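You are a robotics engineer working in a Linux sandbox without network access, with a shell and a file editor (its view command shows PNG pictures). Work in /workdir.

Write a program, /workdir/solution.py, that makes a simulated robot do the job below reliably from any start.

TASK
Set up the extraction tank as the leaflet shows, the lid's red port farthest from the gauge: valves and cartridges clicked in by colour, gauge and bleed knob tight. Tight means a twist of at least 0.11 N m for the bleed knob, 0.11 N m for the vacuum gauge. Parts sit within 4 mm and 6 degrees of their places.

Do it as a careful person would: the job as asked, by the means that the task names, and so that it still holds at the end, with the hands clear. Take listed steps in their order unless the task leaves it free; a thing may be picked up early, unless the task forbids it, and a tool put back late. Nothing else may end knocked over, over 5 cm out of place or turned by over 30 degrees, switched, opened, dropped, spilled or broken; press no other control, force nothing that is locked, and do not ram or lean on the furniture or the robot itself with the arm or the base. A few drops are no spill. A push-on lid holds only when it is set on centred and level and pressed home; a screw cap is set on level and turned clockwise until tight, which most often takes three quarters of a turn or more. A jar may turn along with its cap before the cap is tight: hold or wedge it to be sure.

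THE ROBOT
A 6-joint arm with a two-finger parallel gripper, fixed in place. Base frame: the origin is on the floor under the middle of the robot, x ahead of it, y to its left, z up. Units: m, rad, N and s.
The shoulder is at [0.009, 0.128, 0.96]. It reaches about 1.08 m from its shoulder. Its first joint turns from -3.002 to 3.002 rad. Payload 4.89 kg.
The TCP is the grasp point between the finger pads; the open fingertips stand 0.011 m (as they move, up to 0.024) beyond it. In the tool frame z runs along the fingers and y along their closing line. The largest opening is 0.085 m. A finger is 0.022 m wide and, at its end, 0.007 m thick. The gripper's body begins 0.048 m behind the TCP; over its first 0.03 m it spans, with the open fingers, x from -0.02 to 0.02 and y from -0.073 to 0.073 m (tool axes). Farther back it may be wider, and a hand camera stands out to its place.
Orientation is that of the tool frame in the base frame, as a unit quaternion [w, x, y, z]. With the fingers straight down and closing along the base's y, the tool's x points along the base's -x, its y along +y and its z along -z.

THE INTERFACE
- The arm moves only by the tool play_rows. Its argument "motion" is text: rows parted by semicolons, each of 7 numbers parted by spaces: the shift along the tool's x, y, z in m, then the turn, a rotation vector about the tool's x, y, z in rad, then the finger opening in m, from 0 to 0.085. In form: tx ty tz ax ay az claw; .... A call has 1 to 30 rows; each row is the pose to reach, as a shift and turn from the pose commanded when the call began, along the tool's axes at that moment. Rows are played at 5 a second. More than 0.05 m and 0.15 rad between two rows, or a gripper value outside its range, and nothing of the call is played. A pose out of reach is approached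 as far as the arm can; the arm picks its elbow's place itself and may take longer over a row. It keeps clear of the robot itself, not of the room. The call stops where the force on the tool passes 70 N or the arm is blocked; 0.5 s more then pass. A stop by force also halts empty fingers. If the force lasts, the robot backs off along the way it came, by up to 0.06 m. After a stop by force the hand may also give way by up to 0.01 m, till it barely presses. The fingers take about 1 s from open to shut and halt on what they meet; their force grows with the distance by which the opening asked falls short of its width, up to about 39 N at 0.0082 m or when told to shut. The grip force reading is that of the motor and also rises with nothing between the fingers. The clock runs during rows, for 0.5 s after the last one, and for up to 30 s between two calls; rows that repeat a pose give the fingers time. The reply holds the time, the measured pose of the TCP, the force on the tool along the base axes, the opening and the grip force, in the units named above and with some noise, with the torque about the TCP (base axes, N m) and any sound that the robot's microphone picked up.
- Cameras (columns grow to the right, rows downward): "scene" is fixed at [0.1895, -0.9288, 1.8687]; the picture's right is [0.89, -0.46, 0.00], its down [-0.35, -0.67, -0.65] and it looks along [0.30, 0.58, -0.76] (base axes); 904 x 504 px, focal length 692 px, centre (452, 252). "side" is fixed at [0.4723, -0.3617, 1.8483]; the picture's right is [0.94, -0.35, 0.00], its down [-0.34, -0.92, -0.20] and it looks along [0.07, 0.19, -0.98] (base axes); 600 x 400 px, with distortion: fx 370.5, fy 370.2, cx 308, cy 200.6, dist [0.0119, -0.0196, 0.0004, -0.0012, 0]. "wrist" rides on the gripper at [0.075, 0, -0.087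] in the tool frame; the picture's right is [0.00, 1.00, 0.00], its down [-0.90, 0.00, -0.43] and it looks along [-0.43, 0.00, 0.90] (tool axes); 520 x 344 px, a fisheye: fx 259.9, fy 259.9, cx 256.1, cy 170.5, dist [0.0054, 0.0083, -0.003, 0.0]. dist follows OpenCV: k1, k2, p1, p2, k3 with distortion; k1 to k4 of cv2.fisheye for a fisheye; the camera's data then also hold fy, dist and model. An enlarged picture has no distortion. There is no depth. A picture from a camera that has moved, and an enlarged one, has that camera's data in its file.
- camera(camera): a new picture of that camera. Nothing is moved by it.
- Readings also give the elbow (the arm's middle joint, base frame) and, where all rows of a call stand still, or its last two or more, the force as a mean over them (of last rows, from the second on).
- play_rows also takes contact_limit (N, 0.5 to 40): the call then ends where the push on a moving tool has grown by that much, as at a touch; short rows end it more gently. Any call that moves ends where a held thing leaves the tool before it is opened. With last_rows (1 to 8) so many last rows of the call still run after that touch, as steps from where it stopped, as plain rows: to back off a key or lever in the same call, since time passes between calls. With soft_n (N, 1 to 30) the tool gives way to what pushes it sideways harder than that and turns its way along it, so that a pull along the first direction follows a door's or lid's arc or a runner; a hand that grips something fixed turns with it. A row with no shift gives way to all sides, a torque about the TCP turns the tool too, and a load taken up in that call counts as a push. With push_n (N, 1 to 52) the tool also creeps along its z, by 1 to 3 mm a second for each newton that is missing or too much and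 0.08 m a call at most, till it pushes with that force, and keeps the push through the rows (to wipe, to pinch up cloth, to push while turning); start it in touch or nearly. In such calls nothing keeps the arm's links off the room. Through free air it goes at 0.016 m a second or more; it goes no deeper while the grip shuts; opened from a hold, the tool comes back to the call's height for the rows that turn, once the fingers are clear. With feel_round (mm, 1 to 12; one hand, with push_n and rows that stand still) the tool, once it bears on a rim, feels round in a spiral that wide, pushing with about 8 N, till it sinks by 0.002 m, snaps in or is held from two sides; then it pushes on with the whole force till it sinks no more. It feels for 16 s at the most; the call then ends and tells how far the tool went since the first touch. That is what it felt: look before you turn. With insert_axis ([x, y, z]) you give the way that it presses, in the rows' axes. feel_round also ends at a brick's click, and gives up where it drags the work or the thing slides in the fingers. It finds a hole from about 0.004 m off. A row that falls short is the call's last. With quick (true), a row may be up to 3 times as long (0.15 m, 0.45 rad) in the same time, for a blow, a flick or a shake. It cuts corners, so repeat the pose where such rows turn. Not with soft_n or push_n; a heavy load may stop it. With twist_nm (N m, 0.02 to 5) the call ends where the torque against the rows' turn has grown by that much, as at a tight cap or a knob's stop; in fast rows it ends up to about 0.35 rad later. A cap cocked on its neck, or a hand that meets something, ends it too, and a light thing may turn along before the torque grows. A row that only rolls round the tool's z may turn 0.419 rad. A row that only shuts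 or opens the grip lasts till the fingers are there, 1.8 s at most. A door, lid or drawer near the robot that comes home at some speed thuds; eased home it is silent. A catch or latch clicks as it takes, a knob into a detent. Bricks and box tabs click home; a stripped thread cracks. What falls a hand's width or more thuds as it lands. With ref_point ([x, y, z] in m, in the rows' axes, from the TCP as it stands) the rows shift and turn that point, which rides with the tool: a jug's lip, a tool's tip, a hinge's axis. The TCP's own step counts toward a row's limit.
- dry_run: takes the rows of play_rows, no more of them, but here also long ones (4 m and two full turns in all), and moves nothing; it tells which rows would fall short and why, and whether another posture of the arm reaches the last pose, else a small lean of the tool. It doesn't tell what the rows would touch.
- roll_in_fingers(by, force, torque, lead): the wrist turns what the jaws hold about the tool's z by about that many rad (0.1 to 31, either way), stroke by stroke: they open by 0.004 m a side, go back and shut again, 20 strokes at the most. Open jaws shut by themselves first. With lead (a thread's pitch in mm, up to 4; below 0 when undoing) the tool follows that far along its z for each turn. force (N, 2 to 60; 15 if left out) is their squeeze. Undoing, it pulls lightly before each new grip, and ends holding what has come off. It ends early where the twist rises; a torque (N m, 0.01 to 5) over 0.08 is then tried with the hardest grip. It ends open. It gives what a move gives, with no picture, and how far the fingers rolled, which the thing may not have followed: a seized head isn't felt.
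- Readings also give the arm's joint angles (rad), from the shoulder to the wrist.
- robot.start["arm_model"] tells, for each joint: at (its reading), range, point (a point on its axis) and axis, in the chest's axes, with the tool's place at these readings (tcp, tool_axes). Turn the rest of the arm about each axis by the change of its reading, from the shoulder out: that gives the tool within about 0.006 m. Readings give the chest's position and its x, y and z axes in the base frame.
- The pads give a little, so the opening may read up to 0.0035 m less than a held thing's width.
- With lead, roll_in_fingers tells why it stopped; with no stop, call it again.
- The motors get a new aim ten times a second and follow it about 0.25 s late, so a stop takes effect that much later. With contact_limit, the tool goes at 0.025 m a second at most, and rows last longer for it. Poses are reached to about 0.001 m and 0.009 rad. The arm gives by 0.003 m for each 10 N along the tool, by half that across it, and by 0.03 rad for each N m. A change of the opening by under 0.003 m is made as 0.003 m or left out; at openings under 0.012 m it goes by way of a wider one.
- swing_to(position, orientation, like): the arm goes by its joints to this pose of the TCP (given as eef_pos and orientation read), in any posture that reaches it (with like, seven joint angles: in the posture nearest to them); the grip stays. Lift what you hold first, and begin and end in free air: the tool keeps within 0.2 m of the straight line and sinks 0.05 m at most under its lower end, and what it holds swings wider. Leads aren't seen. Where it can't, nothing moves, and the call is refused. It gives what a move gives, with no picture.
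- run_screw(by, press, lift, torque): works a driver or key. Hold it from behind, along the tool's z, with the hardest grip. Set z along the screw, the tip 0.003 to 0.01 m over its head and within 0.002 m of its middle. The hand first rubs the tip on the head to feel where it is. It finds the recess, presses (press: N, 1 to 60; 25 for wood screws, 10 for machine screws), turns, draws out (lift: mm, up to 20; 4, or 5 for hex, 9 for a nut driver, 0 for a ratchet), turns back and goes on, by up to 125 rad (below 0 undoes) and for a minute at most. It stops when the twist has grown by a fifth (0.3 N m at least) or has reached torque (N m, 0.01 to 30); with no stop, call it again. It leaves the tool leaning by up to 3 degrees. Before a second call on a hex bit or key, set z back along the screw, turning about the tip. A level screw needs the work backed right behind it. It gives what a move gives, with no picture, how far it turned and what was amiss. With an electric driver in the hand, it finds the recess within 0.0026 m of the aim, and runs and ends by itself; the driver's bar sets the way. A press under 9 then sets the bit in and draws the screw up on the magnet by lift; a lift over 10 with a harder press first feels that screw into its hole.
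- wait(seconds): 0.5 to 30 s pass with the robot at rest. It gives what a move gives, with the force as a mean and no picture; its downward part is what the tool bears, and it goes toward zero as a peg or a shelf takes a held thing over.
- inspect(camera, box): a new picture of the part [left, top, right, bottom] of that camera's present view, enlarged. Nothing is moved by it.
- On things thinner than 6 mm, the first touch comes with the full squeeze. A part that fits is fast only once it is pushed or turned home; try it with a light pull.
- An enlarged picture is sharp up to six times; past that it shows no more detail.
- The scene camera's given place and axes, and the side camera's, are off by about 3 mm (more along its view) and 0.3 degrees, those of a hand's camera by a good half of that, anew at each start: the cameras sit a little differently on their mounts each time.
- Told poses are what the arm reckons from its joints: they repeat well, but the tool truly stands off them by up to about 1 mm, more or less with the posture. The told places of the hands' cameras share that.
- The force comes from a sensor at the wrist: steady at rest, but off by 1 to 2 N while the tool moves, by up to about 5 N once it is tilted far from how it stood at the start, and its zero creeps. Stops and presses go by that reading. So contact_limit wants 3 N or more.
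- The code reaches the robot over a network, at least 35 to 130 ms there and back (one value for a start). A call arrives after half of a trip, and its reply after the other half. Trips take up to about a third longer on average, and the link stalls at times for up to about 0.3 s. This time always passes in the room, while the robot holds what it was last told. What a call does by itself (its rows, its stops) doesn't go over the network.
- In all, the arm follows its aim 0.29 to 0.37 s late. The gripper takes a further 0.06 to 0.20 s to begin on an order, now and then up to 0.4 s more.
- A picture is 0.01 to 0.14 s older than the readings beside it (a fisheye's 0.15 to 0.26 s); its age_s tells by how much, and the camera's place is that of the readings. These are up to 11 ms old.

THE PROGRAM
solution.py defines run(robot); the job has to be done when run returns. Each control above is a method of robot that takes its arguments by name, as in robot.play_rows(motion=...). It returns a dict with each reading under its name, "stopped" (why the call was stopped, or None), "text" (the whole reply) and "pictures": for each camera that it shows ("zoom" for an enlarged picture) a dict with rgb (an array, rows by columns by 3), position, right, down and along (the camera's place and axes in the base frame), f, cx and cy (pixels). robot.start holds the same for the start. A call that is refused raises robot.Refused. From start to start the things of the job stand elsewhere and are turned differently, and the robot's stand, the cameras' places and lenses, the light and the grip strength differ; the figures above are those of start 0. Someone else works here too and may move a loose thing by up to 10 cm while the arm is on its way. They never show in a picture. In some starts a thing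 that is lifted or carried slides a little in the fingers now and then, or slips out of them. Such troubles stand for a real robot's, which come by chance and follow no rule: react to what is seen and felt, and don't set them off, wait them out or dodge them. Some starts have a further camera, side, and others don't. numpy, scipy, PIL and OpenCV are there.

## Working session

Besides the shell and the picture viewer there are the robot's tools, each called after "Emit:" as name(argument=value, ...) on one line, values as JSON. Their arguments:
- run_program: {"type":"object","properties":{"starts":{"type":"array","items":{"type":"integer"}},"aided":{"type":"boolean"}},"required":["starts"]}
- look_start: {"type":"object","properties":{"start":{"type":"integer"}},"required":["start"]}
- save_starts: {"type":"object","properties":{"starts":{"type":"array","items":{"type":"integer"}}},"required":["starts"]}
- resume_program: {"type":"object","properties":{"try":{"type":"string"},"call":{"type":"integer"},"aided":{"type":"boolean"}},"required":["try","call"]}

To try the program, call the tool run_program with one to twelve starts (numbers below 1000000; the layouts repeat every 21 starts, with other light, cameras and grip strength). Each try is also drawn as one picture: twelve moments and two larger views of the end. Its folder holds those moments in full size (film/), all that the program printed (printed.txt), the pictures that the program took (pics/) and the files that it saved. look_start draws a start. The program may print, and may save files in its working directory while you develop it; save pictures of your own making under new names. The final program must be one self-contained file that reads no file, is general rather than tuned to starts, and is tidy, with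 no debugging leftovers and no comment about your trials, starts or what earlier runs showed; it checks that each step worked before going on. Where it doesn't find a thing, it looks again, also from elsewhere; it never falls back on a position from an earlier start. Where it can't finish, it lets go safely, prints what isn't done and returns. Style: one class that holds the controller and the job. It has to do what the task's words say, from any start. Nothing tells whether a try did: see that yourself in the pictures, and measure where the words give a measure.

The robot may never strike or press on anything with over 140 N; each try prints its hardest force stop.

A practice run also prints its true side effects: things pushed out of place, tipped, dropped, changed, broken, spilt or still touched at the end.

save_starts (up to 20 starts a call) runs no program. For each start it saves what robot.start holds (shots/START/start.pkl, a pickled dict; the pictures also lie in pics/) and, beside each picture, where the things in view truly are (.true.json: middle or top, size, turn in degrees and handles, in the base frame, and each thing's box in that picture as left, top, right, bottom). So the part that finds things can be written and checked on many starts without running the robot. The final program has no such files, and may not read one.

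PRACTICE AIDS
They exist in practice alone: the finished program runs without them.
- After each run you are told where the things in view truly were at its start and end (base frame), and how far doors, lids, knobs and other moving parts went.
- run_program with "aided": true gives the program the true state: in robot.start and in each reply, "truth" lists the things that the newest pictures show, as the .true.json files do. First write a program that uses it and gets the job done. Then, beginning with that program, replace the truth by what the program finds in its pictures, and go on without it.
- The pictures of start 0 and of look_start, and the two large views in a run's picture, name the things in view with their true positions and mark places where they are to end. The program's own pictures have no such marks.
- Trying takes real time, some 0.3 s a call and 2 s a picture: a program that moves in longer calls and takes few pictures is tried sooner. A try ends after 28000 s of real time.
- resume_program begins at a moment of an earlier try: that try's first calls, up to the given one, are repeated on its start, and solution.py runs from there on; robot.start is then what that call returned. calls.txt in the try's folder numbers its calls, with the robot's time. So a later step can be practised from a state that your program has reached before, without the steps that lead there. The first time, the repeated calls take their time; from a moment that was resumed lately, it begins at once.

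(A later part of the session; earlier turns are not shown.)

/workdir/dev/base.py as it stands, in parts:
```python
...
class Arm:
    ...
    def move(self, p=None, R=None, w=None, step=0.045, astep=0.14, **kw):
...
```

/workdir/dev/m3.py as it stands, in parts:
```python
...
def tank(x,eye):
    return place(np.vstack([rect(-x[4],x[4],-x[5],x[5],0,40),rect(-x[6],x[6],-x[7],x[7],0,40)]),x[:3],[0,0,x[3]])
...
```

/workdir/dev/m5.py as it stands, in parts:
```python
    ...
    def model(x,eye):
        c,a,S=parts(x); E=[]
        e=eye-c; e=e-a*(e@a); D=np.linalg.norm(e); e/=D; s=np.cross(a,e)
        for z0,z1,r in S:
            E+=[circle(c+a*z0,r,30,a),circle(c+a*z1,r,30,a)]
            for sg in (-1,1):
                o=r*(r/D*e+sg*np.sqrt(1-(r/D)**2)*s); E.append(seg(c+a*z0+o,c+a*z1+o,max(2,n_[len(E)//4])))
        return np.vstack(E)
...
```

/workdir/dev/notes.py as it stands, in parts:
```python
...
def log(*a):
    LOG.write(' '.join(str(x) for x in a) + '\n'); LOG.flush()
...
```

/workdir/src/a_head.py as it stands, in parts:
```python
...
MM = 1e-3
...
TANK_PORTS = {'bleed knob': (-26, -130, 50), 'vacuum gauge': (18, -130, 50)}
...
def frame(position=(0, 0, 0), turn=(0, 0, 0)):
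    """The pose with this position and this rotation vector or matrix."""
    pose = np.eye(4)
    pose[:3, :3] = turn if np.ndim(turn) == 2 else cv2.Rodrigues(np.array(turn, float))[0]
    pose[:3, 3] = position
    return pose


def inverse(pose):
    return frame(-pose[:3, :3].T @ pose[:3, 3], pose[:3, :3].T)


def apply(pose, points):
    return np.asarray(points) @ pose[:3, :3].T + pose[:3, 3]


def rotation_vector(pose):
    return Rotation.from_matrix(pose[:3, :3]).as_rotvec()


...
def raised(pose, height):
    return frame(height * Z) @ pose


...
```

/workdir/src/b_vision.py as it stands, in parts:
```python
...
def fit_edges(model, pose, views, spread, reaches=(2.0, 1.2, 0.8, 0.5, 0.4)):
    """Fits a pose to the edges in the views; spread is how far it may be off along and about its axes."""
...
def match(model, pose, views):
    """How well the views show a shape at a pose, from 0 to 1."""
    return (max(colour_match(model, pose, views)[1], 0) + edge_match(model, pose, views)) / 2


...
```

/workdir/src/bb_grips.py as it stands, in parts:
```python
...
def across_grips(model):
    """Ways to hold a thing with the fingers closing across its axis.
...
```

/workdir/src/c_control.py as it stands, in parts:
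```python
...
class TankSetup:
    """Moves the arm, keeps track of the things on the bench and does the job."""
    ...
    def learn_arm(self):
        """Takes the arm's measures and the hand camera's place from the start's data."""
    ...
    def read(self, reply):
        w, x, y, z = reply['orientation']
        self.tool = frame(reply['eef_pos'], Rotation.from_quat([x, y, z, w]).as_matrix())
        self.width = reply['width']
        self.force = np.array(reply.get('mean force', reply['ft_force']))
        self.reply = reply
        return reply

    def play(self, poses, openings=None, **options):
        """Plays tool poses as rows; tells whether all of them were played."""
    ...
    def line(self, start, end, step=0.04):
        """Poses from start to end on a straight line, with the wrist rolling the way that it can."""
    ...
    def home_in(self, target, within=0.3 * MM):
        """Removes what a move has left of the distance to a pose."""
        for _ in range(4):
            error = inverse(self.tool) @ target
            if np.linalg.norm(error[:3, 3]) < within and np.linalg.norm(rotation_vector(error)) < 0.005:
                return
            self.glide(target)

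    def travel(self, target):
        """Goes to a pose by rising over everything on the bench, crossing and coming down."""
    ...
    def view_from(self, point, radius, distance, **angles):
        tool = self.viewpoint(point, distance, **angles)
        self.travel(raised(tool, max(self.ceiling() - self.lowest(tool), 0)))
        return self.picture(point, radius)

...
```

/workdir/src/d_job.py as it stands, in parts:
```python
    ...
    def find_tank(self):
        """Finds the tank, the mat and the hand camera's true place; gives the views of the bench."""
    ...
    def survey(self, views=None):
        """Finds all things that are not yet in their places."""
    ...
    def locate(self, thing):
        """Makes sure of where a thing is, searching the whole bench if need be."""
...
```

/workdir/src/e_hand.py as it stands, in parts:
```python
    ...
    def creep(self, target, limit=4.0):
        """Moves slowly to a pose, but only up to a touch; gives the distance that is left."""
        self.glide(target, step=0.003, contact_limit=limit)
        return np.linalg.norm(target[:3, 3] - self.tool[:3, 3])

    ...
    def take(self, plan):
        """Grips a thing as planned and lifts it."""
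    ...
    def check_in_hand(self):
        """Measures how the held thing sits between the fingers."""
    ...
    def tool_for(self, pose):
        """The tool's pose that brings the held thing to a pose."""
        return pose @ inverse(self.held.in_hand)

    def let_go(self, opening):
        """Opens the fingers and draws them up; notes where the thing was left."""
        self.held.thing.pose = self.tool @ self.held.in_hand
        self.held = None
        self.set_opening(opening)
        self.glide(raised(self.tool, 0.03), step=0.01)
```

```bash
cd /workdir && cat src/c_control.py src/d_job.py
```

```text
# ---------------------------------------------------------------- the controller and the job

class TankSetup:
    """Moves the arm, keeps track of the things on the bench and does the job."""

    WIDE = 0.085
    BENCH_GUESS = 0.75

    def __init__(self, robot):
        self.robot = robot
        self.opening = self.WIDE
        self.read(robot.start)
        self.learn_arm()
        self.mat = None
        self.held = None
        self.surveys = 0
        self.correction = frame()
        shapes = {'tank': TANK, 'lid': LID, 'vial holder': HOLDER, 'vacuum gauge': GAUGE}
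        shapes.update({f'{colour} cartridge': cartridge_shape(colour) for colour in LID_PORTS})
        shapes.update({f'vial {number}': VIAL for number in range(1, 5)})
        shapes['bleed knob'] = KNOB
        shapes.update({f'{colour} valve': valve_shape(colour) for colour in LID_PORTS})
        self.things = {name: Record(name=name, model=model, pose=None, placed=False)
                       for name, model in shapes.items()}
        self.tank, self.lid, self.holder = (self.things[name] for name in ('tank', 'lid', 'vial holder'))

    # ------------------------------------------------------------ the arm

    def learn_arm(self):
        """Takes the arm's measures and the hand camera's place from the start's data."""
        arm = self.robot.start['arm_model']
        points, axes = np.array(arm['point']), np.array(arm['axis'])
        side = axes[1]

        def span(a, b):
            return np.linalg.norm(np.cross(points[b] - points[a], side))

        centre = points[5] + axes[5] * ((points[6] - points[5]) @ axes[5])
        self.shoulder = points[0] + self.robot.start['chest position']
        self.stretch = span(1, 3) + span(3, 4) - 0.008
        self.wrist_side = (centre - points[0]) @ side
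        self.wrist_length = np.linalg.norm(centre - points[5])
        self.hand_length = np.linalg.norm(arm['tcp'] - centre)
        self.roll_limit = arm['range'][6][1] - 0.1
        self.lens = self.robot.start['pictures']['wrist']
        axes = np.array([self.lens['right'], self.lens['down'], self.lens['along']]).T
        self.mount = inverse(self.tool) @ frame(self.lens['position'], axes)

    def posture(self, tool):
        """The arm's posture at a tool pose: how far it is from full stretch, the roll and bend
        of its wrist, and where the wrist's joints are."""
        centre = tool[:3, 3] - self.hand_length * tool[:3, 2]
        offset = centre - self.shoulder
        swing = np.arctan2(offset[1], offset[0]) - np.arcsin(min(self.wrist_side / np.hypot(*offset[:2]), 1))
        side = np.array([-np.sin(swing), np.cos(swing), 0])
        inward = unit(np.cross(side, tool[:3, 2]))
        joint = centre + self.wrist_length * inward
        roll = np.arctan2(tool[:3, 0] @ np.cross(tool[:3, 2], inward), tool[:3, 0] @ inward)
        reach = joint - self.wrist_side * side - self.shoulder
        return Record(slack=self.stretch - np.linalg.norm(reach), roll=roll, bend=abs(side @ tool[:3, 2]),
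                      outward=np.cross(side, Z), joints=np.array([centre, joint, joint - self.wrist_side * side]))

    def reachable(self, tool, roll_room=0.0):
        posture = self.posture(tool)
        return posture.slack > 0 and abs(posture.roll) < self.roll_limit - roll_room and posture.bend < 0.9

    def drawn_in(self, tool):
        """The pose, moved towards the robot as far as it takes to reach it."""
        while (posture := self.posture(tool)).slack < 0:
            tool = frame(-0.003 * posture.outward) @ tool
        return tool

    def read(self, reply):
        w, x, y, z = reply['orientation']
        self.tool = frame(reply['eef_pos'], Rotation.from_quat([x, y, z, w]).as_matrix())
        self.width = reply['width']
        self.force = np.array(reply.get('mean force', reply['ft_force']))
        self.reply = reply
        return reply

    def play(self, poses, openings=None, **options):
        """Plays tool poses as rows; tells whether all of them were played."""
        rows = list(zip(poses, openings or itertools.repeat(self.opening)))
        for first in range(0, len(rows), 30):
            steps = [(inverse(self.tool) @ pose, opening) for pose, opening in rows[first:first + 30]]
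            motion = '; '.join(' '.join(f'{value:.5f}' for value in (*step[:3, 3], *rotation_vector(step), opening))
                               for step, opening in steps)
            self.opening = steps[-1][1]
            if self.read(self.robot.play_rows(motion=motion, **options))['stopped']:
                return False
        return True

    def line(self, start, end, step=0.04):
        """Poses from start to end on a straight line, with the wrist rolling the way that it can."""
        tip = np.cross(start[:3, 2], end[:3, 2])
        tip = unit(tip) * np.arctan2(np.linalg.norm(tip), start[:3, 2] @ end[:3, 2])
        rolls = self.posture(start).roll, self.posture(end).roll
        poses = []
        for share in np.linspace(0, 1, 61)[1:]:
            pose = frame(start[:3, 3] + share * (end[:3, 3] - start[:3, 3]), frame(turn=share * tip)[:3, :3] @ start[:3, :3])
            poses.append(pose @ frame(turn=(rolls[0] + share * (rolls[1] - rolls[0]) - self.posture(pose).roll) * Z))
        if min(self.posture(pose).slack for pose in poses) < -0.004:
            poses = [self.drawn_in(pose) for pose in poses]
        steps = [inverse(a) @ b for a, b in zip([start] + poses, poses)]
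        effort = np.cumsum([max(np.linalg.norm(s[:3, 3]) / step, np.linalg.norm(rotation_vector(s)) / 0.125) + 1e-9
                            for s in steps])
        rows = []
        for mark in np.linspace(0, effort[-1], int(effort[-1]) + 2)[1:]:
            i = min(np.searchsorted(effort, mark), len(poses) - 1)
            before = effort[i - 1] if i else 0.0
            back = (effort[i] - mark) / (effort[i] - before)
            rows.append(poses[i] @ frame(-back * steps[i][:3, :3].T @ steps[i][:3, 3], -back * rotation_vector(steps[i])))
        return rows

    def glide(self, target, step=0.04, **options):
        """Moves straight to a pose; tells whether nothing stopped the move."""
        return self.play(self.line(self.tool, target, step), **options)

    def home_in(self, target, within=0.3 * MM):
        """Removes what a move has left of the distance to a pose."""
        for _ in range(4):
            error = inverse(self.tool) @ target
            if np.linalg.norm(error[:3, 3]) < within and np.linalg.norm(rotation_vector(error)) < 0.005:
                return
            self.glide(target)

    def travel(self, target):
        """Goes to a pose by rising over everything on the bench, crossing and coming down."""
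        ceiling = self.ceiling()
        start = self.tool
        up, over = (self.drawn_in(raised(pose, max(ceiling - self.lowest(pose), 0))) for pose in (start, target))
        crossing = self.line(up, over)
        crossing = [raised(pose, np.clip(ceiling - self.lowest(pose), 0, 0.02)) for pose in crossing]
        poses = self.line(start, up) + crossing + self.line(over, target, 0.03)
        return self.play(poses + [target])

    def lowest(self, tool):
        """The height of the lowest point of the hand and what it holds."""
        points = [(x, y, 0.025) for x in (-0.011, 0.011) for y in (-0.05, 0.05)] + [(0.095, 0, -0.08)]
        if self.held:
            points = np.vstack([points, apply(self.held.in_hand, self.held.thing.model.corners)])
        return apply(tool, points)[:, 2].min()

    def ceiling(self):
        """A height at which the hand passes over everything on the bench."""
        tops = [apply(thing.pose, thing.model.corners)[:, 2].max() for thing in self.things.values()
                if thing.pose is not None and not (self.held and thing is self.held.thing)]
        return max(tops + [self.mat[2, 3] + 0.08]) + 0.025

    def set_opening(self, opening):
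        self.opening = opening
        self.play([self.tool] * 2)

    # ------------------------------------------------------------ looking

    def picture(self, point, radius):
        """An enlarged picture of the hand camera of what lies within radius of a point."""
        local = apply(inverse(self.tool @ self.mount), point)
        distance = np.linalg.norm(local)
        angle = np.arctan2(np.linalg.norm(local[:2]), local[2])
        middle = np.array([self.lens['cx'], self.lens['cy']]) + self.lens['f'] * angle * unit(local[:2])
        half = max(self.lens['f'] * np.arctan(radius / distance), 38)
        size = np.array(self.lens['rgb'].shape[1::-1])
        middle = np.clip(middle, min(half, 100), size - min(half, 100))
        box = np.r_[np.maximum(middle - half, 0), np.minimum(middle + half, size)]
        self.read(self.robot.wait(seconds=0.5))
        picture = self.robot.inspect(camera='wrist', box=[int(value) for value in box])['pictures']['zoom']
        view = make_view(picture, distance)
        view.camera = view.told @ self.correction
        view.tool = self.tool
        for corners in finger_boxes(self.width):
            fill_hull(view.clear, project(view, apply(self.tool, list(itertools.product(*corners.T)))), 0)
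        view.inner = cv2.erode(view.clear, np.ones((9, 9), np.uint8), borderValue=0)
        view.unclaimed = view.clear.copy()
        return view

    def viewpoint(self, point, distance, sideways=0.0, tilt=0.0, spin=0.0):
        """A reachable tool pose whose camera sees a point from above, clear of the fingers.

        The camera looks outwards by tilt (more if the arm is too short), stands off to one
        side by the angle sideways, and is turned about the vertical by spin.
        """
        offset = point - self.shoulder
        outward = np.arctan2(offset[1], offset[0]) - np.arcsin(min(self.wrist_side / np.hypot(*offset[:2]), 1))
        for more in np.arange(0, 1.2, 0.05):
            turn = (frame(turn=outward * Z) @ frame(turn=-(tilt + more) * Y) @ frame(turn=spin * Z)
                    @ frame(turn=(np.pi + 0.24) * Y))
            sight = turn[:3, :3] @ unit(np.array([-0.245, np.tan(sideways), 1]))
            tool = frame(point - distance * sight) @ turn @ frame(-self.mount[:3, 3])
            if self.reachable(tool):
                return tool
        return self.drawn_in(tool)

    def view_from(self, point, radius, distance, **angles):
        tool = self.viewpoint(point, distance, **angles)
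        self.travel(raised(tool, max(self.ceiling() - self.lowest(tool), 0)))
        return self.picture(point, radius)

    def find_mat(self):
        """Finds the work mat roughly in the scene camera's picture, to know where to look."""
        view = make_view(self.robot.camera(camera='scene')['pictures']['scene'], 1.2)
        view.unclaimed = view.clear
        teal = cv2.blur(view.maps[SURFACES.index('mat')] + 1, (5, 5)) / 2
        cell = 0.01
        grid = np.stack(np.meshgrid(np.arange(0.2, 1.4, cell), np.arange(-1, 1, cell), [self.BENCH_GUESS],
                                    indexing='ij'), -1)[:, :, 0]
        results = []
        for yaw in np.radians(np.arange(-180, 180, 3)):
            points = apply(frame(turn=yaw * Z), grid)
            cover = cv2.blur(sample(teal, project(view, points)), np.int32(2 * MAT.anchor.half[::-1] / cell),
                             borderType=cv2.BORDER_CONSTANT)
            results.append((cover.max(), frame(points.reshape(-1, 3)[cover.argmax()], yaw * Z)))
        cover, pose = max(results, key=lambda pair: pair[0])
        if cover < 0.25:
            return None
        return climb(MAT, pose @ frame(np.r_[-MAT.anchor.at, 0]), [view], [0.016, 0.016, 0, 0, 0, 0.04], 4)

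    def overview(self, shift=0.0):
        """Overlapping pictures of the mat and the bench round it."""
        columns = np.linspace(-0.44, 0.4, 6) + shift
        if apply(inverse(self.mat), self.tool[:3, 3])[1] > 0:
            columns = columns[::-1]
        places = [(-0.15 + shift / 2, y, 0) for y in columns] + [(shift / 2, y, 0) for y in columns[::-1]]
        return [self.view_from(apply(self.mat, place), 0.2, 0.36, tilt=0.3) for place in places]

    # ------------------------------------------------------------ keeping track of things

    def loose(self):
        return [thing for thing in self.things.values()
                if not thing.placed and not (self.held and thing is self.held.thing)]

    def others(self, *excluded):
        """The shapes and poses of the known things but these."""
        return [(thing.model, thing.pose) for thing in self.things.values()
                if thing.pose is not None and not any(thing is other for other in excluded)]

    def claim(self, views, obstacles):
        for view in views:
            view.unclaimed = view.clear.copy()
            for model, pose in obstacles + [(LEAFLET, self.mat @ LEAFLET_PLACE)]:
                blank(view, view.unclaimed, model, pose)

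    def find_tank(self):
        """Finds the tank, the mat and the hand camera's true place; gives the views of the bench."""
        for attempt in range(3):
            self.mat = self.find_mat()
            if self.mat is None:
                self.glide(frame(0.1 * Z, (-0.4, 0.8, 0)[attempt] * Z) @ self.tool)
                continue
            views = self.overview(0.04 * attempt)
            pose, quality = max((settle(TANK, guess, best_views(TANK, guess, views))
                                 for guess in (self.mat, search(TANK, views, (self.mat, (-0.15, -0.25), (0.1, 0)))[0])
                                 if guess is not None and len(best_views(TANK, guess, views)) > 1),
                                key=lambda pair: pair[1], default=(None, 0))
            if quality > TANK.least:
                break
        else:
            raise Trouble('the tank was not found')
        self.tank.pose, self.tank.placed = pose, True
        ports = apply(pose, np.mean(list(TANK_PORTS.values()), 0) * MM)
        close = [self.view_from(ports, 0.055, distance, tilt=tilt, spin=spin) for distance, tilt, spin in
                 ((0.2, 0.2, -1.5), (0.36, 0.1, -1.5), (0.2, 0.1, 0), (0.24, 0.95, 0), (0.2, 0.2, 1.5), (0.36, 0.1, 1.5))]
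        self.correction = fit_camera([self.tank], close, self.correction, (5, 4, 3, 2, 1.5, 1, 0.7, 0.5))
        self.correction = fit_camera([self.tank], close + views, self.correction, (1.5, 1, 0.7, 0.5, 0.4))
        self.mat = max((fit_edges(MAT, guess, views, [0.004, 0.004, 0.004, 1e-4, 1e-4, 0.02], (4, 3, 2, 1.5, 1))
                        for guess in (self.tank.pose, self.mat)), key=lambda pose: edge_match(MAT, pose, views))
        return views

    def survey(self, views=None):
        """Finds all things that are not yet in their places."""
        self.surveys += 1
        views = views or self.overview(0.05 * np.sin(2.4 * self.surveys))
        loose = self.loose()
        self.claim(views, self.others(*loose))
        for thing in loose:
            thing.pose = None
        identify(loose, views, (self.mat, (-0.3, -0.58), (0.16, 0.52)))

    def examine(self, thing):
        """Measures a thing and its neighbours from close by; tells whether it is where it was."""
        point = apply(thing.pose, thing.model.middle)
        radius, distance = thing.model.size + (0.02 if thing.model.flat else 0.045), 0.28 if thing.model.flat else 0.24
        views = [self.view_from(point, radius, distance, sideways=sideways, tilt=tilt)
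                 for sideways, tilt in ((-0.45, 0.1), (0, 0.6), (0.45, 0.1))]
        for other in self.loose():
            if other is not thing and other.pose is not None and len(best_views(other.model, other.pose, views)) > 2:
                self.claim(views, self.others(other))
                pose, quality = settle(other.model, other.pose, views)
                if quality > other.model.least + 0.1 and np.linalg.norm(pose[:3, 3] - other.pose[:3, 3]) < 0.008:
                    other.pose = pose
        self.claim(views, self.others(thing))
        pose, quality = settle(thing.model, thing.pose, views)
        if not thing.model.flat:
            near = apply(inverse(self.mat) @ thing.pose, anchor_point(thing.model))[:2]
            pose, quality = max((pose, quality - oddness(thing.model, pose, self.mat) + 0.03),
                                search(thing.model, views, (self.mat, near - 0.035, near + 0.035)), key=lambda pair: pair[1])
        self.note('examine', thing, pose, quality, views)
        if quality < thing.model.least:
            return False
        thing.pose = pose
        return True

    def locate(self, thing):
        """Makes sure of where a thing is, searching the whole bench if need be."""
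        for attempt in range(4):
            if attempt or thing.pose is None:
                self.survey()
            if thing.pose is not None and self.examine(thing):
                return
        raise Trouble(f'the {thing.name} was not found')

    # ------------------------------------------------------------ planning grips

    def stance(self, ground, tool, width, gaps, roll_room=0.1):
        """How good it is for the hand to come down to a pose, and the best of the gaps to leave
        between each finger and a thing of that width; None if it can't be there."""
        tilt = np.arccos(np.clip(-tool[2, 2], -1, 1))
        if tilt > 1.15 or not (self.reachable(tool, roll_room) and self.reachable(raised(tool, 0.06), roll_room)):
            return None
        posture = self.posture(tool)
        if headroom(ground, posture.joints, 55).min() < 0.065:
            return None
        options = []
        for gap in gaps:
            opening = min(width + 2 * gap, self.WIDE)
            fingers, body = (apply(tool, points) for points in hand_points(round(opening, 4)))
            if headroom(ground, body, 8).min() > 0.003:
                clear = sum(headroom(ground, fingers, margin).min() > 0.8 * MM for margin in FINGER_MARGINS)
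                options += [((0, 2, 3, 3.5)[clear - 1], opening)] if clear else []
        if not options:
            return None
        room, opening = max(options)
        return Record(tool=tool, opening=opening,
                      merit=room - 1.6 * tilt ** 2 - 0.12 * abs(posture.roll) - 2 * ramp(posture.bend, 0.6, 0.9))

    def plan(self, thing, goals, grips, rise=lambda grip: 0.0):
        """The best way to take a thing and bring it to one of the goal poses, or None.

        rise tells for a grip how far above the goal the thing is let go; None rules the grip out.
        """
        model = thing.model
        taking = relief(self.mat, self.others())
        giving = relief(self.mat, self.others(thing) + [(model, goals[0])] * (len(goals) < 3))
        spins = np.linspace(0, 2 * np.pi, 24, endpoint=False)
        best = None
        for grip in sorted(grips, key=lambda grip: -grip.firmness):
            if rise(grip) is None:
                continue
            bonus = grip.firmness - 150 * rise(grip)
            if best and bonus + 7 < best.merit:
                continue

            def first(poses, ground, gaps):
                stances = [self.stance(ground, pose @ grip.tool, grip.width, gaps) for pose in poses]
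                return max(filter(None, stances), key=lambda stance: stance.merit, default=None)

            ends = [raised(goal, rise(grip)) for goal in goals]
            if model.flat:
                pairs = [([thing.pose @ frame(turn=spin * Z)], [end @ frame(turn=spin * Z) for end in ends]) for spin in spins]
            else:
                pairs = [(spun(thing.pose, 24), [pose for end in ends for pose in spun(end, 24 if is_standing(end) else 2)])]
            for starts, finishes in pairs:
                take = first(starts, taking, (0.0025, 0.004, 0.006, 0.009))
                give = take and first(finishes, giving, (0.003, 0.005))
                if give and (not best or bonus + take.merit + give.merit > best.merit):
                    in_hand = inverse(take.tool) @ (thing.pose if model.flat else take.tool @ inverse(grip.tool))
                    best = Record(thing=thing, grip=grip, take=take, give=give, in_hand=in_hand,
                                  goal=raised(give.tool @ in_hand, -rise(grip)), rise=rise(grip),
                                  merit=bonus + take.merit + give.merit)
        return best
```

```bash
cd /workdir && cat src/e_hand.py dev/x2.py dev/notes.py dev/build.py
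```

```text
    # ------------------------------------------------------------ taking and carrying

    def creep(self, target, limit=4.0):
        """Moves slowly to a pose, but only up to a touch; gives the distance that is left."""
        self.glide(target, step=0.003, contact_limit=limit)
        return np.linalg.norm(target[:3, 3] - self.tool[:3, 3])

    def holding(self):
        return -0.004 < self.width - self.held.grip.width < 0.0055

    def take(self, plan):
        """Grips a thing as planned and lifts it."""
        thing, model = plan.thing, plan.thing.model
        self.opening = plan.take.opening
        self.travel(raised(plan.take.tool, 0.03))
        views = [self.picture(apply(thing.pose, model.middle), model.size + 0.012)]
        self.claim(views, self.others(thing))
        pose = self.refit_at_rest(thing, views)
        quality = match(model, pose, views)
        self.note('late', thing, pose, quality, views)
        if quality < 0.6 * model.least:
            raise Trouble(f'the {thing.name} is no longer where it was')
        target = pose @ inverse(thing.pose) @ plan.take.tool
        plan.in_hand = inverse(target) @ pose @ inverse(thing.pose) @ plan.take.tool @ plan.in_hand
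        thing.pose = target @ plan.in_hand
        self.home_in(raised(target, 0.028))
        if self.creep(target) > 2.5 * MM:
            self.glide(raised(target, 0.03))
            raise Trouble(f'the fingers met something beside the {thing.name}')
        if self.reply['stopped']:
            self.glide(raised(self.tool, MM))
        plan.in_hand = centred(inverse(self.tool) @ thing.pose, plan.grip)
        self.held = plan
        self.set_opening(0.0)
        self.note('closed', thing)
        if not (self.holding() and self.glide(raised(self.tool, 0.035), step=0.008) and self.holding()):
            raise Trouble(f'the fingers did not keep the {thing.name}')
        thing.pose = None

    def refit_at_rest(self, thing, views):
        """A thing's pose after it may have rolled or rocked a little."""
        if thing.model.flat or is_standing(thing.pose):
            return thing.pose
        start = spun(thing.pose, 1)[0]
        pose = fit_edges(thing.model, start, views, [2e-4, 0.002, 2e-4, 0.05, 0.003, 1e-4], (3, 2, 1.2, 0.8, 0.5))
        return pose @ inverse(start) @ thing.pose

    def check_in_hand(self):
        """Measures how the held thing sits between the fingers."""
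        held, model = self.held, self.held.thing.model
        if not self.holding():
            raise Trouble(f'the {held.thing.name} has left the fingers')
        pose = self.tool @ held.in_hand
        views = [self.picture(apply(pose, model.middle), model.size + 0.012)]
        spread = [0.002, 0.002, 0.002, 0.05, 0.05, 0.05] if model.flat else [0.001, 0.0002, 0.002, 0.005, 0.05, 1e-4]
        fitted = fit_edges(model, pose, views, spread, (3, 2, 1.2, 0.8, 0.5, 0.3))
        self.note('in hand', held.thing, fitted, match(model, fitted, views), views, pose)
        held.in_hand = inverse(self.tool) @ fitted

    def tool_for(self, pose):
        """The tool's pose that brings the held thing to a pose."""
        return pose @ inverse(self.held.in_hand)

    def let_go(self, opening):
        """Opens the fingers and draws them up; notes where the thing was left."""
        self.held.thing.pose = self.tool @ self.held.in_hand
        self.held = None
        self.set_opening(opening)
        self.glide(raised(self.tool, 0.03), step=0.01)

def run(robot):
    job = TankSetup(robot)
    job.survey(job.find_tank())
    for name in TANK_PORTS:
        th = job.things[name]
        job.locate(th)
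        seat = job.tank.pose @ frame(np.array(TANK_PORTS[name]) * MM - 0.01 * Z, np.pi / 2 * Z)
        plan = job.plan(th, [seat], [g for g in across_grips(th.model) if g.angle == 0])
        job.take(plan)
        plan.in_hand = inverse(plan.grip.tool)
        job.travel(job.tool_for(raised(seat, 0.025)))
        job.check_in_hand()
        plan.in_hand = inverse(plan.grip.tool)
        job.home_in(job.tool_for(raised(seat, 0.013)))
        left = job.creep(job.tool_for(seat))
        log('left', left); job.note('touch')
        half = 0.7 if name == 'bleed knob' else 0.42
        wide = plan.grip.width + 0.007
        turned = 0
        def at(angle, turned): return raised(job.tool_for(seat), max(left - turned * 1.5 * MM / 6.283, 0.0)) @ frame(turn=angle * Z)
        now = 0
        for k in range(70):
            n = int(2 * half / 0.4) + 1
            back = np.linspace(now, -half, n + 1)[1:]
            job.play([at(now, turned)] + [at(a, turned) for a in back] + [at(-half, turned)] * 3, [wide] * (n + 2) + [0, 0])
            t0 = job.reply['torque'][2]; w = job.width
            ok = job.play([at(a, turned + a + half + 1) for a in np.linspace(-half, half, int(2 * half / 0.14) + 1)[1:]], twist_nm=0.07)
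            now = rotation_vector(inverse(at(0, 0)) @ job.tool)[2]
            turned += now + half
            log(k, 'turned %.2f w %.1f t0 %s' % (turned, w * 1e3, t0), (job.tool[:3, 3] * 1e3).round(1), job.force.round(1), job.reply['torque'], job.reply['stopped'], job.reply['clock'])
            if not ok:
                log(job.reply['text'])
                base = job.tool
                for j in range(14):
                    job.play([base @ frame(turn=0.03 * (j + 1) * Z)] * 3)
                    log('   ', 0.03 * (j + 1), rotation_vector(inverse(base) @ job.tool)[2].round(3), job.force.round(1), job.reply['torque'], [l for l in job.reply['text'].split('\n') if 'sound' in l])
                    if abs(job.reply['torque'][2]) > (0.25 if name == 'bleed knob' else 2): break
                break
        job.let_go(wide); th.pose = seat; th.placed = True
        v = [job.view_from(apply(seat, th.model.middle), 0.055, 0.2, tilt=0.4, sideways=s) for s in (-0.4, 0.4)]
        p = fit_edges(th.model, seat, v, [2e-3, 2e-3, 0.004, 1e-4, 1e-4, 1e-4], (4, 3, 2, 1, 0.5))
        job.note('depth', th, p, match(th.model, p, v), v)
    v = [job.view_from(apply(job.tank.pose, (0, y, 0.08)), 0.07, 0.22, tilt=0.1) for y in (-0.09, 0.07)]
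    job.note('tank', job.tank, job.tank.pose, 0, v)
import json, os
_count = [0]
def _tname(n):
    if n.startswith('vial ') and n != 'vial holder': return 'collecting vial'
    return {'lid': 'tank lid'}.get(n, n.replace(' valve', ' flow valve'))
def _note(self, what, thing=None, pose=None, quality=None, views=(), before=None):
    out = f"[{self.reply.get('clock', 0):.0f}] {what} {thing.name if thing else ''}"
    if pose is not None:
        c = apply(pose, thing.model.middle)
        out += f' at {(c * 1e3).round(1)} tilt {np.degrees(lean(pose)):.1f} q {quality:.2f}'
        if before is not None:
            d = inverse(before) @ pose
            out += f' moved {((apply(d, thing.model.middle) - thing.model.middle) * 1e3).round(1)} {np.degrees(rotation_vector(d)).round(1)}'
        T = [t for t in (getattr(self, 'truth', None) or []) if t['name'] == _tname(thing.name)]
        if T:
            t = min(T, key=lambda t: np.linalg.norm(c - t['centre']))
            out += f" | err {((c - t['centre']) * 1e3).round(1)} tilt {t.get('tilt')}"
    elif not views:
        r = self.reply
        out += f" tcp {(self.tool[:3, 3] * 1e3).round(1)} w {self.width * 1e3:.1f} g {r['grip_force']} F {self.force.round(1)} T {r['torque']} stop {r['stopped']}"
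        out += ' '.join(l for l in r['text'].split('\n') if 'sound' in l.lower() or 'heard' in l.lower())
    if views:
        ims = []
        for v in views:
            im = (v.rgb * 255).astype(np.uint8)
            if pose is not None:
                e = visible_edges(thing.model, apply(inverse(pose), v.camera[:3, 3]), 5 * v.pixel)
                for p in project(v, apply(pose, e[:, :3])):
                    cv2.circle(im, tuple(int(x) for x in np.round(p)), 1, (255, 0, 255), -1)
            ims.append(cv2.resize(im, (520, 520)))
        _count[0] += 1
        name = f"n{_count[0]:03d}_{what.replace(' ', '')}_{thing.name.replace(' ', '') if thing else ''}"
        cv2.imwrite(name + '.jpg', np.hstack(ims)[..., ::-1])
        if KEEP_VIEWS:
            import pickle
            pickle.dump(dict(pose=pose, before=before, name=thing and thing.name, mat=self.mat, views=[dict(rgb=(v.rgb * 255).round().astype(np.uint8), told=v.camera, f=v.f, centre=v.centre, pixel=v.pixel, clear=v.clear, tool=v.tool, unclaimed=v.unclaimed) for v in views]), open(name + '.pkl', 'wb'))
        out += f' ({_count[0]})'
    LOG.write(out + '\n'); LOG.flush()
KEEP_VIEWS = True
LOG = open('log.txt', 'w')
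def log(*a):
    LOG.write(' '.join(str(x) for x in a) + '\n'); LOG.flush()
TankSetup.note = _note
_picture = TankSetup.picture
def _pic(self, *a):
    inspect = self.robot.inspect
    return _picture(self, *a)
class _Spy:
    def __init__(self, robot, job): self.__dict__.update(_r=robot, _j=job)
    def __getattr__(self, name):
        f = getattr(self._r, name)
        if not callable(f) or name == 'Refused': return f
        def call(**k):
            r = f(**k)
            if r.get('truth'): self._j.truth = r['truth']
            return r
        return call
_init = TankSetup.__init__
def _new_init(self, robot):
    _init(self, robot); self.robot = _Spy(robot, self)
TankSetup.__init__ = _new_init
import sys,glob
s=''.join(open(f).read() for f in sorted(glob.glob('/workdir/src/*.py')))
for extra in sys.argv[1:]: s+='\n\n'+open(extra).read()
open('/workdir/solution.py','w').write(s)
compile(s,'solution.py','exec')
```

```bash
cd /workdir && cat runs/012_start2/log.txt; tail -8 runs/012_start2/calls.txt | cut -c1-400; ls runs/012_start2 runs/012_start2/pics | head -80; cat shots/0/pics/000_scene.true.json | head -c 3000
```

```text
[114] examine bleed knob at [ 747.5 -390.   763.9] tilt 0.0 q 0.53 | err [ 0.5 -0.  -0.1] tilt 0 (1)
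[119] late bleed knob at [ 747.5 -390.   763.9] tilt 0.0 q 0.83 | err [ 0.5 -0.  -0.1] tilt 0 (2)
[128] closed bleed knob tcp [ 746.7 -389.9  787.8] w 21.7 g 43.8 F [0.  0.7 0.5] T [-0.05, 0.0, -0.02] stop None
[135] in hand bleed knob at [ 768.  -177.6  825.2] tilt 0.7 q 0.79 moved [ 2.1 -0.7 -1.5] [ 0.1 -0.5 -0. ] | err [ 0.   2.4 -1.8] tilt 0 (3)
left 0.008042631321785641
[141] touch  tcp [ 766.  -180.2  832.6] w 21.7 g 43.9 F [-0.9  0.5  0.4] T [-0.04, -0.09, -0.01] stop stopped in row 4: the force on the tool changed by as much as was asked; the commanded pose now lies on the row's line, as far along as the tool got
0 turned 1.40 w 22.0 t0 -0.02 [ 766.3 -179.9  832.4] [-0.6  0.6 -0.1] [-0.08, 0.02, 0.03] None 147.9
1 turned 2.80 w 21.7 t0 0.0 [ 766.1 -180.3  831.6] [-1.4  3.3  1. ] [-0.1, -0.01, 0.02] None 153.9
2 turned 4.20 w 21.7 t0 -0.01 [ 766.  -180.5  831.5] [-0.4 -0.1  1. ] [-0.07, -0.01, 0.0] None 161.2
3 turned 5.61 w 22.0 t0 0.0 [ 765.9 -180.   831.6] [-0.7  0.4  2.6] [-0.06, -0.07, 0.02] None 167.2
4 turned 7.02 w 21.7 t0 -0.02 [ 765.9 -180.1  830.3] [-2.9 -0.1  0.2] [-0.11, -0.03, 0.02] None 173.2
5 turned 8.42 w 22.0 t0 0.04 [ 766.3 -179.8  831.1] [-1.5  3.5  2.9] [-0.14, 0.03, 0.02] None 178.8
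6 turned 9.82 w 21.7 t0 -0.02 [ 765.9 -180.7  829.2] [-1.   3.1  0.5] [-0.11, -0.04, 0.02] None 186.0
7 turned 11.23 w 22.0 t0 -0.01 [ 766.6 -180.6  830.8] [-0.2 -0.1  3.3] [-0.08, 0.03, 0.03] None 192.4
8 turned 12.62 w 21.7 t0 0.01 [ 766.3 -179.8  828.5] [-0.3  0.4 -1.9] [-0.1, -0.06, -0.02] None 198.8
94 178.8 s play_rows
95 182.7 s play_rows
96 186.0 s play_rows
97 189.1 s play_rows
98 192.4 s play_rows
99 195.5 s play_rows
100 198.8 s play_rows
101 203.0 s play_rows
runs/012_start2:
calls.txt
film
film.png
log.txt
n001_examine_bleedknob.jpg
n001_examine_bleedknob.pkl
n002_late_bleedknob.jpg
n002_late_bleedknob.pkl
n003_inhand_bleedknob.jpg
n003_inhand_bleedknob.pkl
pics
printed.txt
solution.py

runs/012_start2/pics:
000_scene.json
000_scene.png
000_side.json
000_side.png
000_wrist.json
000_wrist.png
001_scene.json
001_scene.png
004_zoom.json
004_zoom.png
008_zoom.json
008_zoom.png
012_zoom.json
012_zoom.png
015_zoom.json
015_zoom.png
019_zoom.json
019_zoom.png
022_zoom.json
022_zoom.png
026_zoom.json
026_zoom.png
029_zoom.json
029_zoom.png
033_zoom.json
033_zoom.png
036_zoom.json
036_zoom.png
040_zoom.json
040_zoom.png
043_zoom.json
043_zoom.png
047_zoom.json
047_zoom.png
050_zoom.json
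050_zoom.png
054_zoom.json
054_zoom.png
058_zoom.json
058_zoom.png
062_zoom.json
062_zoom.png
065_zoom.json
065_zoom.png
069_zoom.json
069_zoom.png
072_zoom.json
072_zoom.png
076_zoom.json
076_zoom.png
080_zoom.json
080_zoom.png
092_zoom.json
092_zoom.png
{"time_s": 0.0, "things": [{"name": "vial holder", "centre": [0.582, 0.186, 0.781], "size": [0.186, 0.066, 0.066], "yaw": -97.0, "tilt": 0, "foot_top_z": [0.748, 0.814], "box": [356, 151, 406, 215]}, {"name": "collecting vial", "centre": [0.724, -0.32, 0.776], "size": [0.02, 0.02, 0.056], "yaw": 90.0, "tilt": 0, "foot_top_z": [0.748, 0.804], "box": [546, 298, 559, 323]}, {"name": "collecting vial", "centre": [0.616, -0.221, 0.776], "size": [0.02, 0.02, 0.056], "yaw": 28.0, "tilt": 0, "foot_top_z": [0.748, 0.804], "box": [473, 283, 484, 308]}, {"name": "collecting vial", "centre": [0.687, -0.315, 0.776], "size": [0.02, 0.02, 0.056], "yaw": -139.0, "tilt": 0, "foot_top_z": [0.748, 0.804], "box": [528, 304, 541, 329]}, {"name": "collecting vial", "centre": [0.565, -0.505, 0.776], "size": [0.02, 0.02, 0.056], "yaw": 5.0, "tilt": 0, "foot_top_z": [0.748, 0.804], "box": [526, 411, 540, 437]}, {"name": "tank lid", "centre": [0.767, 0.1, 0.776], "size": [0.208, 0.088, 0.04], "yaw": -90.0, "tilt": 0, "foot_top_z": [0.756, 0.796], "box": [431, 142, 508, 212]}, {"name": "red flow valve", "centre": [0.648, 0.058, 0.756], "size": [0.017, 0.017, 0.036], "yaw": -120.0, "tilt": 90, "foot_top_z": [0.748, 0.765], "box": [425, 199, 434, 213]}, {"name": "red cartridge", "centre": [0.701, -0.423, 0.757], "size": [0.02, 0.02, 0.074], "yaw": 72.0, "tilt": 88, "foot_top_z": [0.745, 0.768], "box": [563, 345, 582, 382]}, {"name": "yellow flow valve", "centre": [0.706, 0.165, 0.756], "size": [0.017, 0.017, 0.036], "yaw": 77.0, "tilt": 90, "foot_top_z":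 [0.748, 0.765], "box": [428, 164, 436, 178]}, {"name": "yellow cartridge", "centre": [0.69, -0.544, 0.757], "size": [0.02, 0.02, 0.074], "yaw": -172.0, "tilt": 88, "foot_top_z": [0.745, 0.768], "box": [588, 400, 624, 429]}, {"name": "green flow valve", "centre": [0.634, -0.006, 0.756], "size": [0.017, 0.017, 0.036], "yaw": 4.0, "tilt": 90, "foot_top_z": [0.748, 0.765], "box": [429, 225, 446, 234]}, {"name": "green cartridge", "centre": [0.717, -0.357, 0.757], "size": [0.02, 0.02, 0.074], "yaw": 105.0, "tilt": 88, "foot_top_z": [0.745, 0.768], "box": [544, 320, 577, 348]}, {"name": "blue flow valve", "centre": [0.677, 0.126, 0.768], "size": [0.017, 0.017, 0.036], "yaw": -90.0, "tilt": 0, "foot_top_z": [0.75, 0.786], "box": [425, 172, 432, 183]}, {"name": "blue cartridge", "centre": [0.667, -0.464, 0.788], "size": [0.02, 0.02, 0.074], "yaw": -90.0, "tilt": 0, "foot_top_z": [0.751, 0.825], "box": [564, 362, 579, 389]}, {"name": "bleed knob", "centre": [0.742, -0.586, 0.753], "size": [0.022, 0.022, 0.026], "yaw": 162.0, "tilt": 0, "foot_top_z": [0.74, 0.766], "box": [637, 416, 651, 431]}, {"name": "vacuum gauge", "centre": [0.774, -0.428, 0.769], "size": [0.042, 0.042, 0.042], "yaw": -36.0, "tilt": 0, "foot_top_z": [0.748, 0.79], "box": [595, 329, 619, 353]}]}
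```

View /workdir/start0/pics/000_side.png

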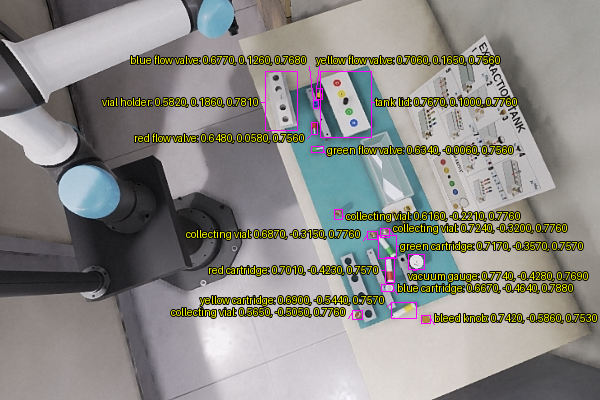

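```bash
cd /workdir && cat > solution.py <<'E'
def run(robot):
    print(robot.start['text'])
    print({k: v for k, v in robot.start.items() if k not in ('pictures', 'text', 'arm_model', 'truth')})
E
cat runs/012_start2/printed.txt | tail -20
```

```text
Traceback (most recent call last):
  File "solution.py", line 1227, in run
    ok = job.play([at(a, turned + a + half + 1) for a in np.linspace(-half, half, int(2 * half / 0.14) + 1)[1:]], twist_nm=0.07)
  File "solution.py", line 783, in play
    if self.read(self.robot.play_rows(motion=motion, **options))['stopped']:
                 ~~~~~~~~~~~~~~~~~~~~^^^^^^^^^^^^^^^^^^^^^^^^^^
  File "solution.py", line 1191, in call
    r = f(**k)
Refused: row 1 steps farther than a row can; nothing moved
```

Emit:
resume_program(try="012_start2", call=101)

```text
start 2: the program ran to its end; ended at 203 s after 0 calls; force stops 0; side effects: xt bleed is still touched; picture: runs/013_start2/film.png
truly, at the start (base frame, m): vial holder middle [0.602, 0.195, 0.781], turned -90.0 degrees; collecting vial middle [0.646, -0.232, 0.776], turned 125.0 degrees; collecting vial middle [0.799, -0.352, 0.776], turned -108.0 degrees; collecting vial middle [0.71, -0.226, 0.776], turned -146.0 degrees; collecting vial middle [0.847, -0.324, 0.776], turned 126.0 degrees; tank lid middle [0.767, 0.2, 0.776], turned -90.0 degrees; red flow valve middle [0.677, 0.174, 0.768], turned -90.0 degrees; red cartridge middle [0.667, -0.312, 0.788], turned -90.0 degrees; yellow flow valve middle [0.677, 0.278, 0.768], turned -90.0 degrees; yellow cartridge middle [0.695, -0.4, 0.757], turned -109.0 degrees; green flow valve middle [0.675, 0.089, 0.756], turned 158.0 degrees; green cartridge middle [0.624, -0.165, 0.757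], turned -109.0 degrees; blue flow valve middle [0.677, 0.226, 0.768], turned -90.0 degrees; blue cartridge middle [0.632, -0.375, 0.757], turned 90.0 degrees; bleed knob middle [0.747, -0.39, 0.764], turned -90.0 degrees; vacuum gauge middle [0.747, -0.31, 0.772], turned -90.0 degrees
truly, at the end (base frame, m): vial holder middle [0.602, 0.195, 0.781], turned -90.0 degrees; collecting vial middle [0.646, -0.232, 0.776], turned 125.0 degrees; collecting vial middle [0.799, -0.352, 0.776], turned -108.0 degrees; collecting vial middle [0.71, -0.226, 0.776], turned -146.0 degrees; collecting vial middle [0.847, -0.324, 0.776], turned 126.0 degrees; tank lid middle [0.767, 0.2, 0.776], turned -90.0 degrees; red flow valve middle [0.677, 0.174, 0.768], turned -90.0 degrees; red cartridge middle [0.667, -0.312, 0.788], turned -90.0 degrees; yellow flow valve middle [0.677, 0.278, 0.768], turned -90.0 degrees; yellow cartridge middle [0.697, -0.401, 0.757], turned -28.0 degrees; green flow valve middle [0.676, 0.092, 0.757], turned 60.0 degrees; green cartridge middle [0.626, -0.166, 0.757], turned -28.0 degrees; blue flow valve middle [0.677, 0.226, 0.768], turned -90.0 degrees; blue cartridge middle [0.634, -0.375, 0.757], turned 9.0 degrees; bleed knob middle [0.766, -0.18, 0.806], turned 10.0 degrees; vacuum gauge middle [0.747, -0.31, 0.772], turned -90.0 degrees
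clock: 203.0
eef_pos: [0.7661, -0.1802, 0.8316]
orientation: [-0.002, 0.906, -0.424, 0.0]
ft_force: [-0.5, 0.1, 2.1]
mean force: [-0.67, -0.18, 0.29]
torque: [-0.03, 0.05, -0.02]
width: 0.0217
grip_force: 43.6
joint angles: [-0.436, 0.726, 0.0, 1.395, 2.119, 1.567, -2.7]
elbow: [0.319, -0.1129, 1.2782]
joints allow a turn about the tool's z of: [5.76, -0.349]
chest position: [-0.0002, -0.0, 0.9599]
chest axes: [[1.0, 0.0, 0.0001], [0.0, 1.0, 0.0], [-0.0001, 0.0, 1.0]]
{'stopped': None, 'clock': 203.0, 'eef_pos': [0.7661, -0.1802, 0.8316], 'orientation': [-0.002, 0.906, -0.424, 0.0], 'ft_force': [-0.5, 0.1, 2.1], 'mean force': [-0.67, -0.18, 0.29], 'torque': [-0.03, 0.05, -0.02], 'width': 0.0217, 'grip_force': 43.6, 'joint angles': [-0.436, 0.726, 0.0, 1.395, 2.119, 1.567, -2.7], 'elbow': [0.319, -0.1129, 1.2782], "joints allow a turn about the tool's z of": [5.76, -0.349], 'chest position': [-0.0002, -0.0, 0.9599], 'chest axes': [[1.0, 0.0, 0.0001], [0.0, 1.0, 0.0], [-0.0001, 0.0, 1.0]]}
```

```bash
cd /workdir && python3 - <<'E'
import re
p='src/c_control.py'; s=open(p).read()
s=s.replace("""        self.read(robot.start)
        self.learn_arm()""","""        self.read(robot.start)
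        self.aim = self.tool
        self.learn_arm()""")
old=s[s.index("    def play(self"):s.index("    def line(self")]
new='''    def play(self, poses, openings=None, **options):
        """Plays tool poses as rows, counted from the pose last aimed at; tells whether all were played."""
        rows = list(zip(poses, openings or itertools.repeat(self.opening)))
        for first in range(0, len(rows), 30):
            steps = [(inverse(self.aim) @ pose, opening) for pose, opening in rows[first:first + 30]]
            motion = '; '.join(' '.join(f'{value:.6f}' for value in (*step[:3, 3], *rotation_vector(step), opening))
                               for step, opening in steps)
            stopped = self.read(self.robot.play_rows(motion=motion, **options))['stopped']
            self.aim, self.opening = self.aim @ steps[-1][0], steps[-1][1]
            if stopped or 'push_n' in options:
                self.aim = self.tool
            if stopped:
                return False
        return True

'''
s=s.replace(old,new)
s=s.replace('''        """Moves straight to a pose; tells whether nothing stopped the move."""
        return''','''        """Moves straight to a pose from where the tool is; tells whether nothing stopped the move."""
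        self.aim = self.tool
        return''')
s=s.replace('''        start = self.tool
        up, over''','''        start = self.aim = self.tool
        up, over''')
s=s.replace("self.play([self.tool] * 2)","self.play([self.aim] * 2)")
open(p,'w').write(s)
E
cat > dev/x2.py <<'E'
def run(robot):
    job = TankSetup(robot)
    job.survey(job.find_tank())
    for name in TANK_PORTS:
        th = job.things[name]
        job.locate(th)
        seat = job.tank.pose @ frame(np.array(TANK_PORTS[name]) * MM - 0.01 * Z, np.pi / 2 * Z)
        plan = job.plan(th, [seat], [g for g in across_grips(th.model) if g.angle == 0])
        job.take(plan)
        plan.in_hand = inverse(plan.grip.tool)
        job.travel(job.tool_for(raised(seat, 0.025)))
        job.check_in_hand()
        plan.in_hand = inverse(plan.grip.tool)
        job.home_in(job.tool_for(raised(seat, 0.013)))
        left = job.creep(job.tool_for(seat))
        log('left', left); job.note('touch')
        half = 0.7 if name == 'bleed knob' else 0.42
        wide = plan.grip.width + 0.007
        turned = 0
        def at(angle, turned): return raised(job.tool_for(seat), max(left - turned * 1.5 * MM / 6.283, 0.0)) @ frame(turn=angle * Z)
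        now = 0
        for k in range(70):
            n = int(2 * half / 0.4) + 1
            back = np.linspace(now, -half, n + 1)[1:]
            job.play([at(now, turned)] + [at(a, turned) @ frame() for a in back] + [at(-half, turned)] * 3, [wide] * (n + 2) + [0, 0])
            t0 = job.reply['torque'][2]; w = job.width; z0 = job.tool[2, 3]
            ok = job.play([at(a, turned + a + half) for a in np.linspace(-half, half, int(2 * half / 0.14) + 2)[1:]], twist_nm=0.07)
            now = rotation_vector(inverse(at(0, 0)) @ job.tool)[2] if not ok else half
            turned += now + half
            log(k, 'turned %.2f w %.1f t0 %s z0 %.1f' % (turned, w * 1e3, t0, z0 * 1e3), (job.tool[:3, 3] * 1e3).round(1), job.force.round(1), job.reply['torque'], job.reply['stopped'], job.reply['clock'])
            if not ok:
                log(job.reply['text'])
                base = job.tool
                for j in range(14):
                    job.play([base @ frame(turn=0.03 * (j + 1) * Z)] * 3)
                    log('   ', 0.03 * (j + 1), rotation_vector(inverse(base) @ job.tool)[2].round(3), job.force.round(1), job.reply['torque'], [l for l in job.reply['text'].split('\n') if 'sound' in l])
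                    if abs(job.reply['torque'][2]) > (0.25 if name == 'bleed knob' else 2): break
                break
        job.let_go(wide); th.pose = seat; th.placed = True
        v = [job.view_from(apply(seat, th.model.middle), 0.055, 0.2, tilt=0.4, sideways=s) for s in (-0.4, 0.4)]
        p = fit_edges(th.model, seat, v, [2e-3, 2e-3, 0.004, 1e-4, 1e-4, 1e-4], (4, 3, 2, 1, 0.5))
        job.note('depth', th, p, match(th.model, p, v), v)
    v = [job.view_from(apply(job.tank.pose, (0, y, 0.08)), 0.07, 0.22, tilt=0.1) for y in (-0.09, 0.07)]
    job.note('tank', job.tank, job.tank.pose, 0, v)
E
python3 dev/build.py dev/notes.py dev/x2.py
```

```text
(no output)
```

Emit:
run_program(starts=[2], aided=true)

```text
start 2: the program crashed; ended at 318 s after 136 calls; force stops 0; side effects: xt bleed is still touched; picture: runs/014_start2/film.png
truly, at the start (base frame, m): vial holder middle [0.602, 0.195, 0.781], turned -90.0 degrees; collecting vial middle [0.646, -0.232, 0.776], turned 125.0 degrees; collecting vial middle [0.799, -0.352, 0.776], turned -108.0 degrees; collecting vial middle [0.71, -0.226, 0.776], turned -146.0 degrees; collecting vial middle [0.847, -0.324, 0.776], turned 126.0 degrees; tank lid middle [0.767, 0.2, 0.776], turned -90.0 degrees; red flow valve middle [0.677, 0.174, 0.768], turned -90.0 degrees; red cartridge middle [0.667, -0.312, 0.788], turned -90.0 degrees; yellow flow valve middle [0.677, 0.278, 0.768], turned -90.0 degrees; yellow cartridge middle [0.695, -0.4, 0.757], turned -109.0 degrees; green flow valve middle [0.675, 0.089, 0.756], turned 158.0 degrees; green cartridge middle [0.624, -0.165, 0.757], turned -109.0 degrees; blue flow valve middle [0.677, 0.226, 0.768], turned -90.0 degrees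; blue cartridge middle [0.632, -0.375, 0.757], turned 90.0 degrees; bleed knob middle [0.747, -0.39, 0.764], turned -90.0 degrees; vacuum gauge middle [0.747, -0.31, 0.772], turned -90.0 degrees
truly, at the end (base frame, m): vial holder middle [0.602, 0.195, 0.781], turned -90.0 degrees; collecting vial middle [0.646, -0.232, 0.776], turned 125.0 degrees; collecting vial middle [0.799, -0.352, 0.776], turned -108.0 degrees; collecting vial middle [0.71, -0.226, 0.776], turned -146.0 degrees; collecting vial middle [0.847, -0.324, 0.776], turned 126.0 degrees; tank lid middle [0.767, 0.2, 0.776], turned -90.0 degrees; red flow valve middle [0.677, 0.174, 0.768], turned -90.0 degrees; red cartridge middle [0.667, -0.312, 0.788], turned -90.0 degrees; yellow flow valve middle [0.677, 0.278, 0.768], turned -90.0 degrees; yellow cartridge middle [0.697, -0.401, 0.757], turned -28.0 degrees; green flow valve middle [0.676, 0.092, 0.757], turned 60.0 degrees; green cartridge middle [0.626, -0.166, 0.757], turned -28.0 degrees; blue flow valve middle [0.677, 0.226, 0.768], turned -90.0 degrees; blue cartridge middle [0.634, -0.375, 0.757], turned 8.0 degrees; bleed knob middle [0.767, -0.18, 0.801], turned 85.0 degrees; vacuum gauge middle [0.747, -0.31, 0.772], turned -90.0 degrees
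Traceback (most recent call last):
  File "solution.py", line 1232, in run
    ok = job.play([at(a, turned + a + half) for a in np.linspace(-half, half, int(2 * half / 0.14) + 2)[1:]], twist_nm=0.07)
  File "solution.py", line 783, in play
    stopped = self.read(self.robot.play_rows(motion=motion, **options))['stopped']
                        ~~~~~~~~~~~~~~~~~~~~^^^^^^^^^^^^^^^^^^^^^^^^^^
  File "solution.py", line 1196, in call
    r = f(**k)
Refused: row 1 steps farther than a row can; nothing moved
```

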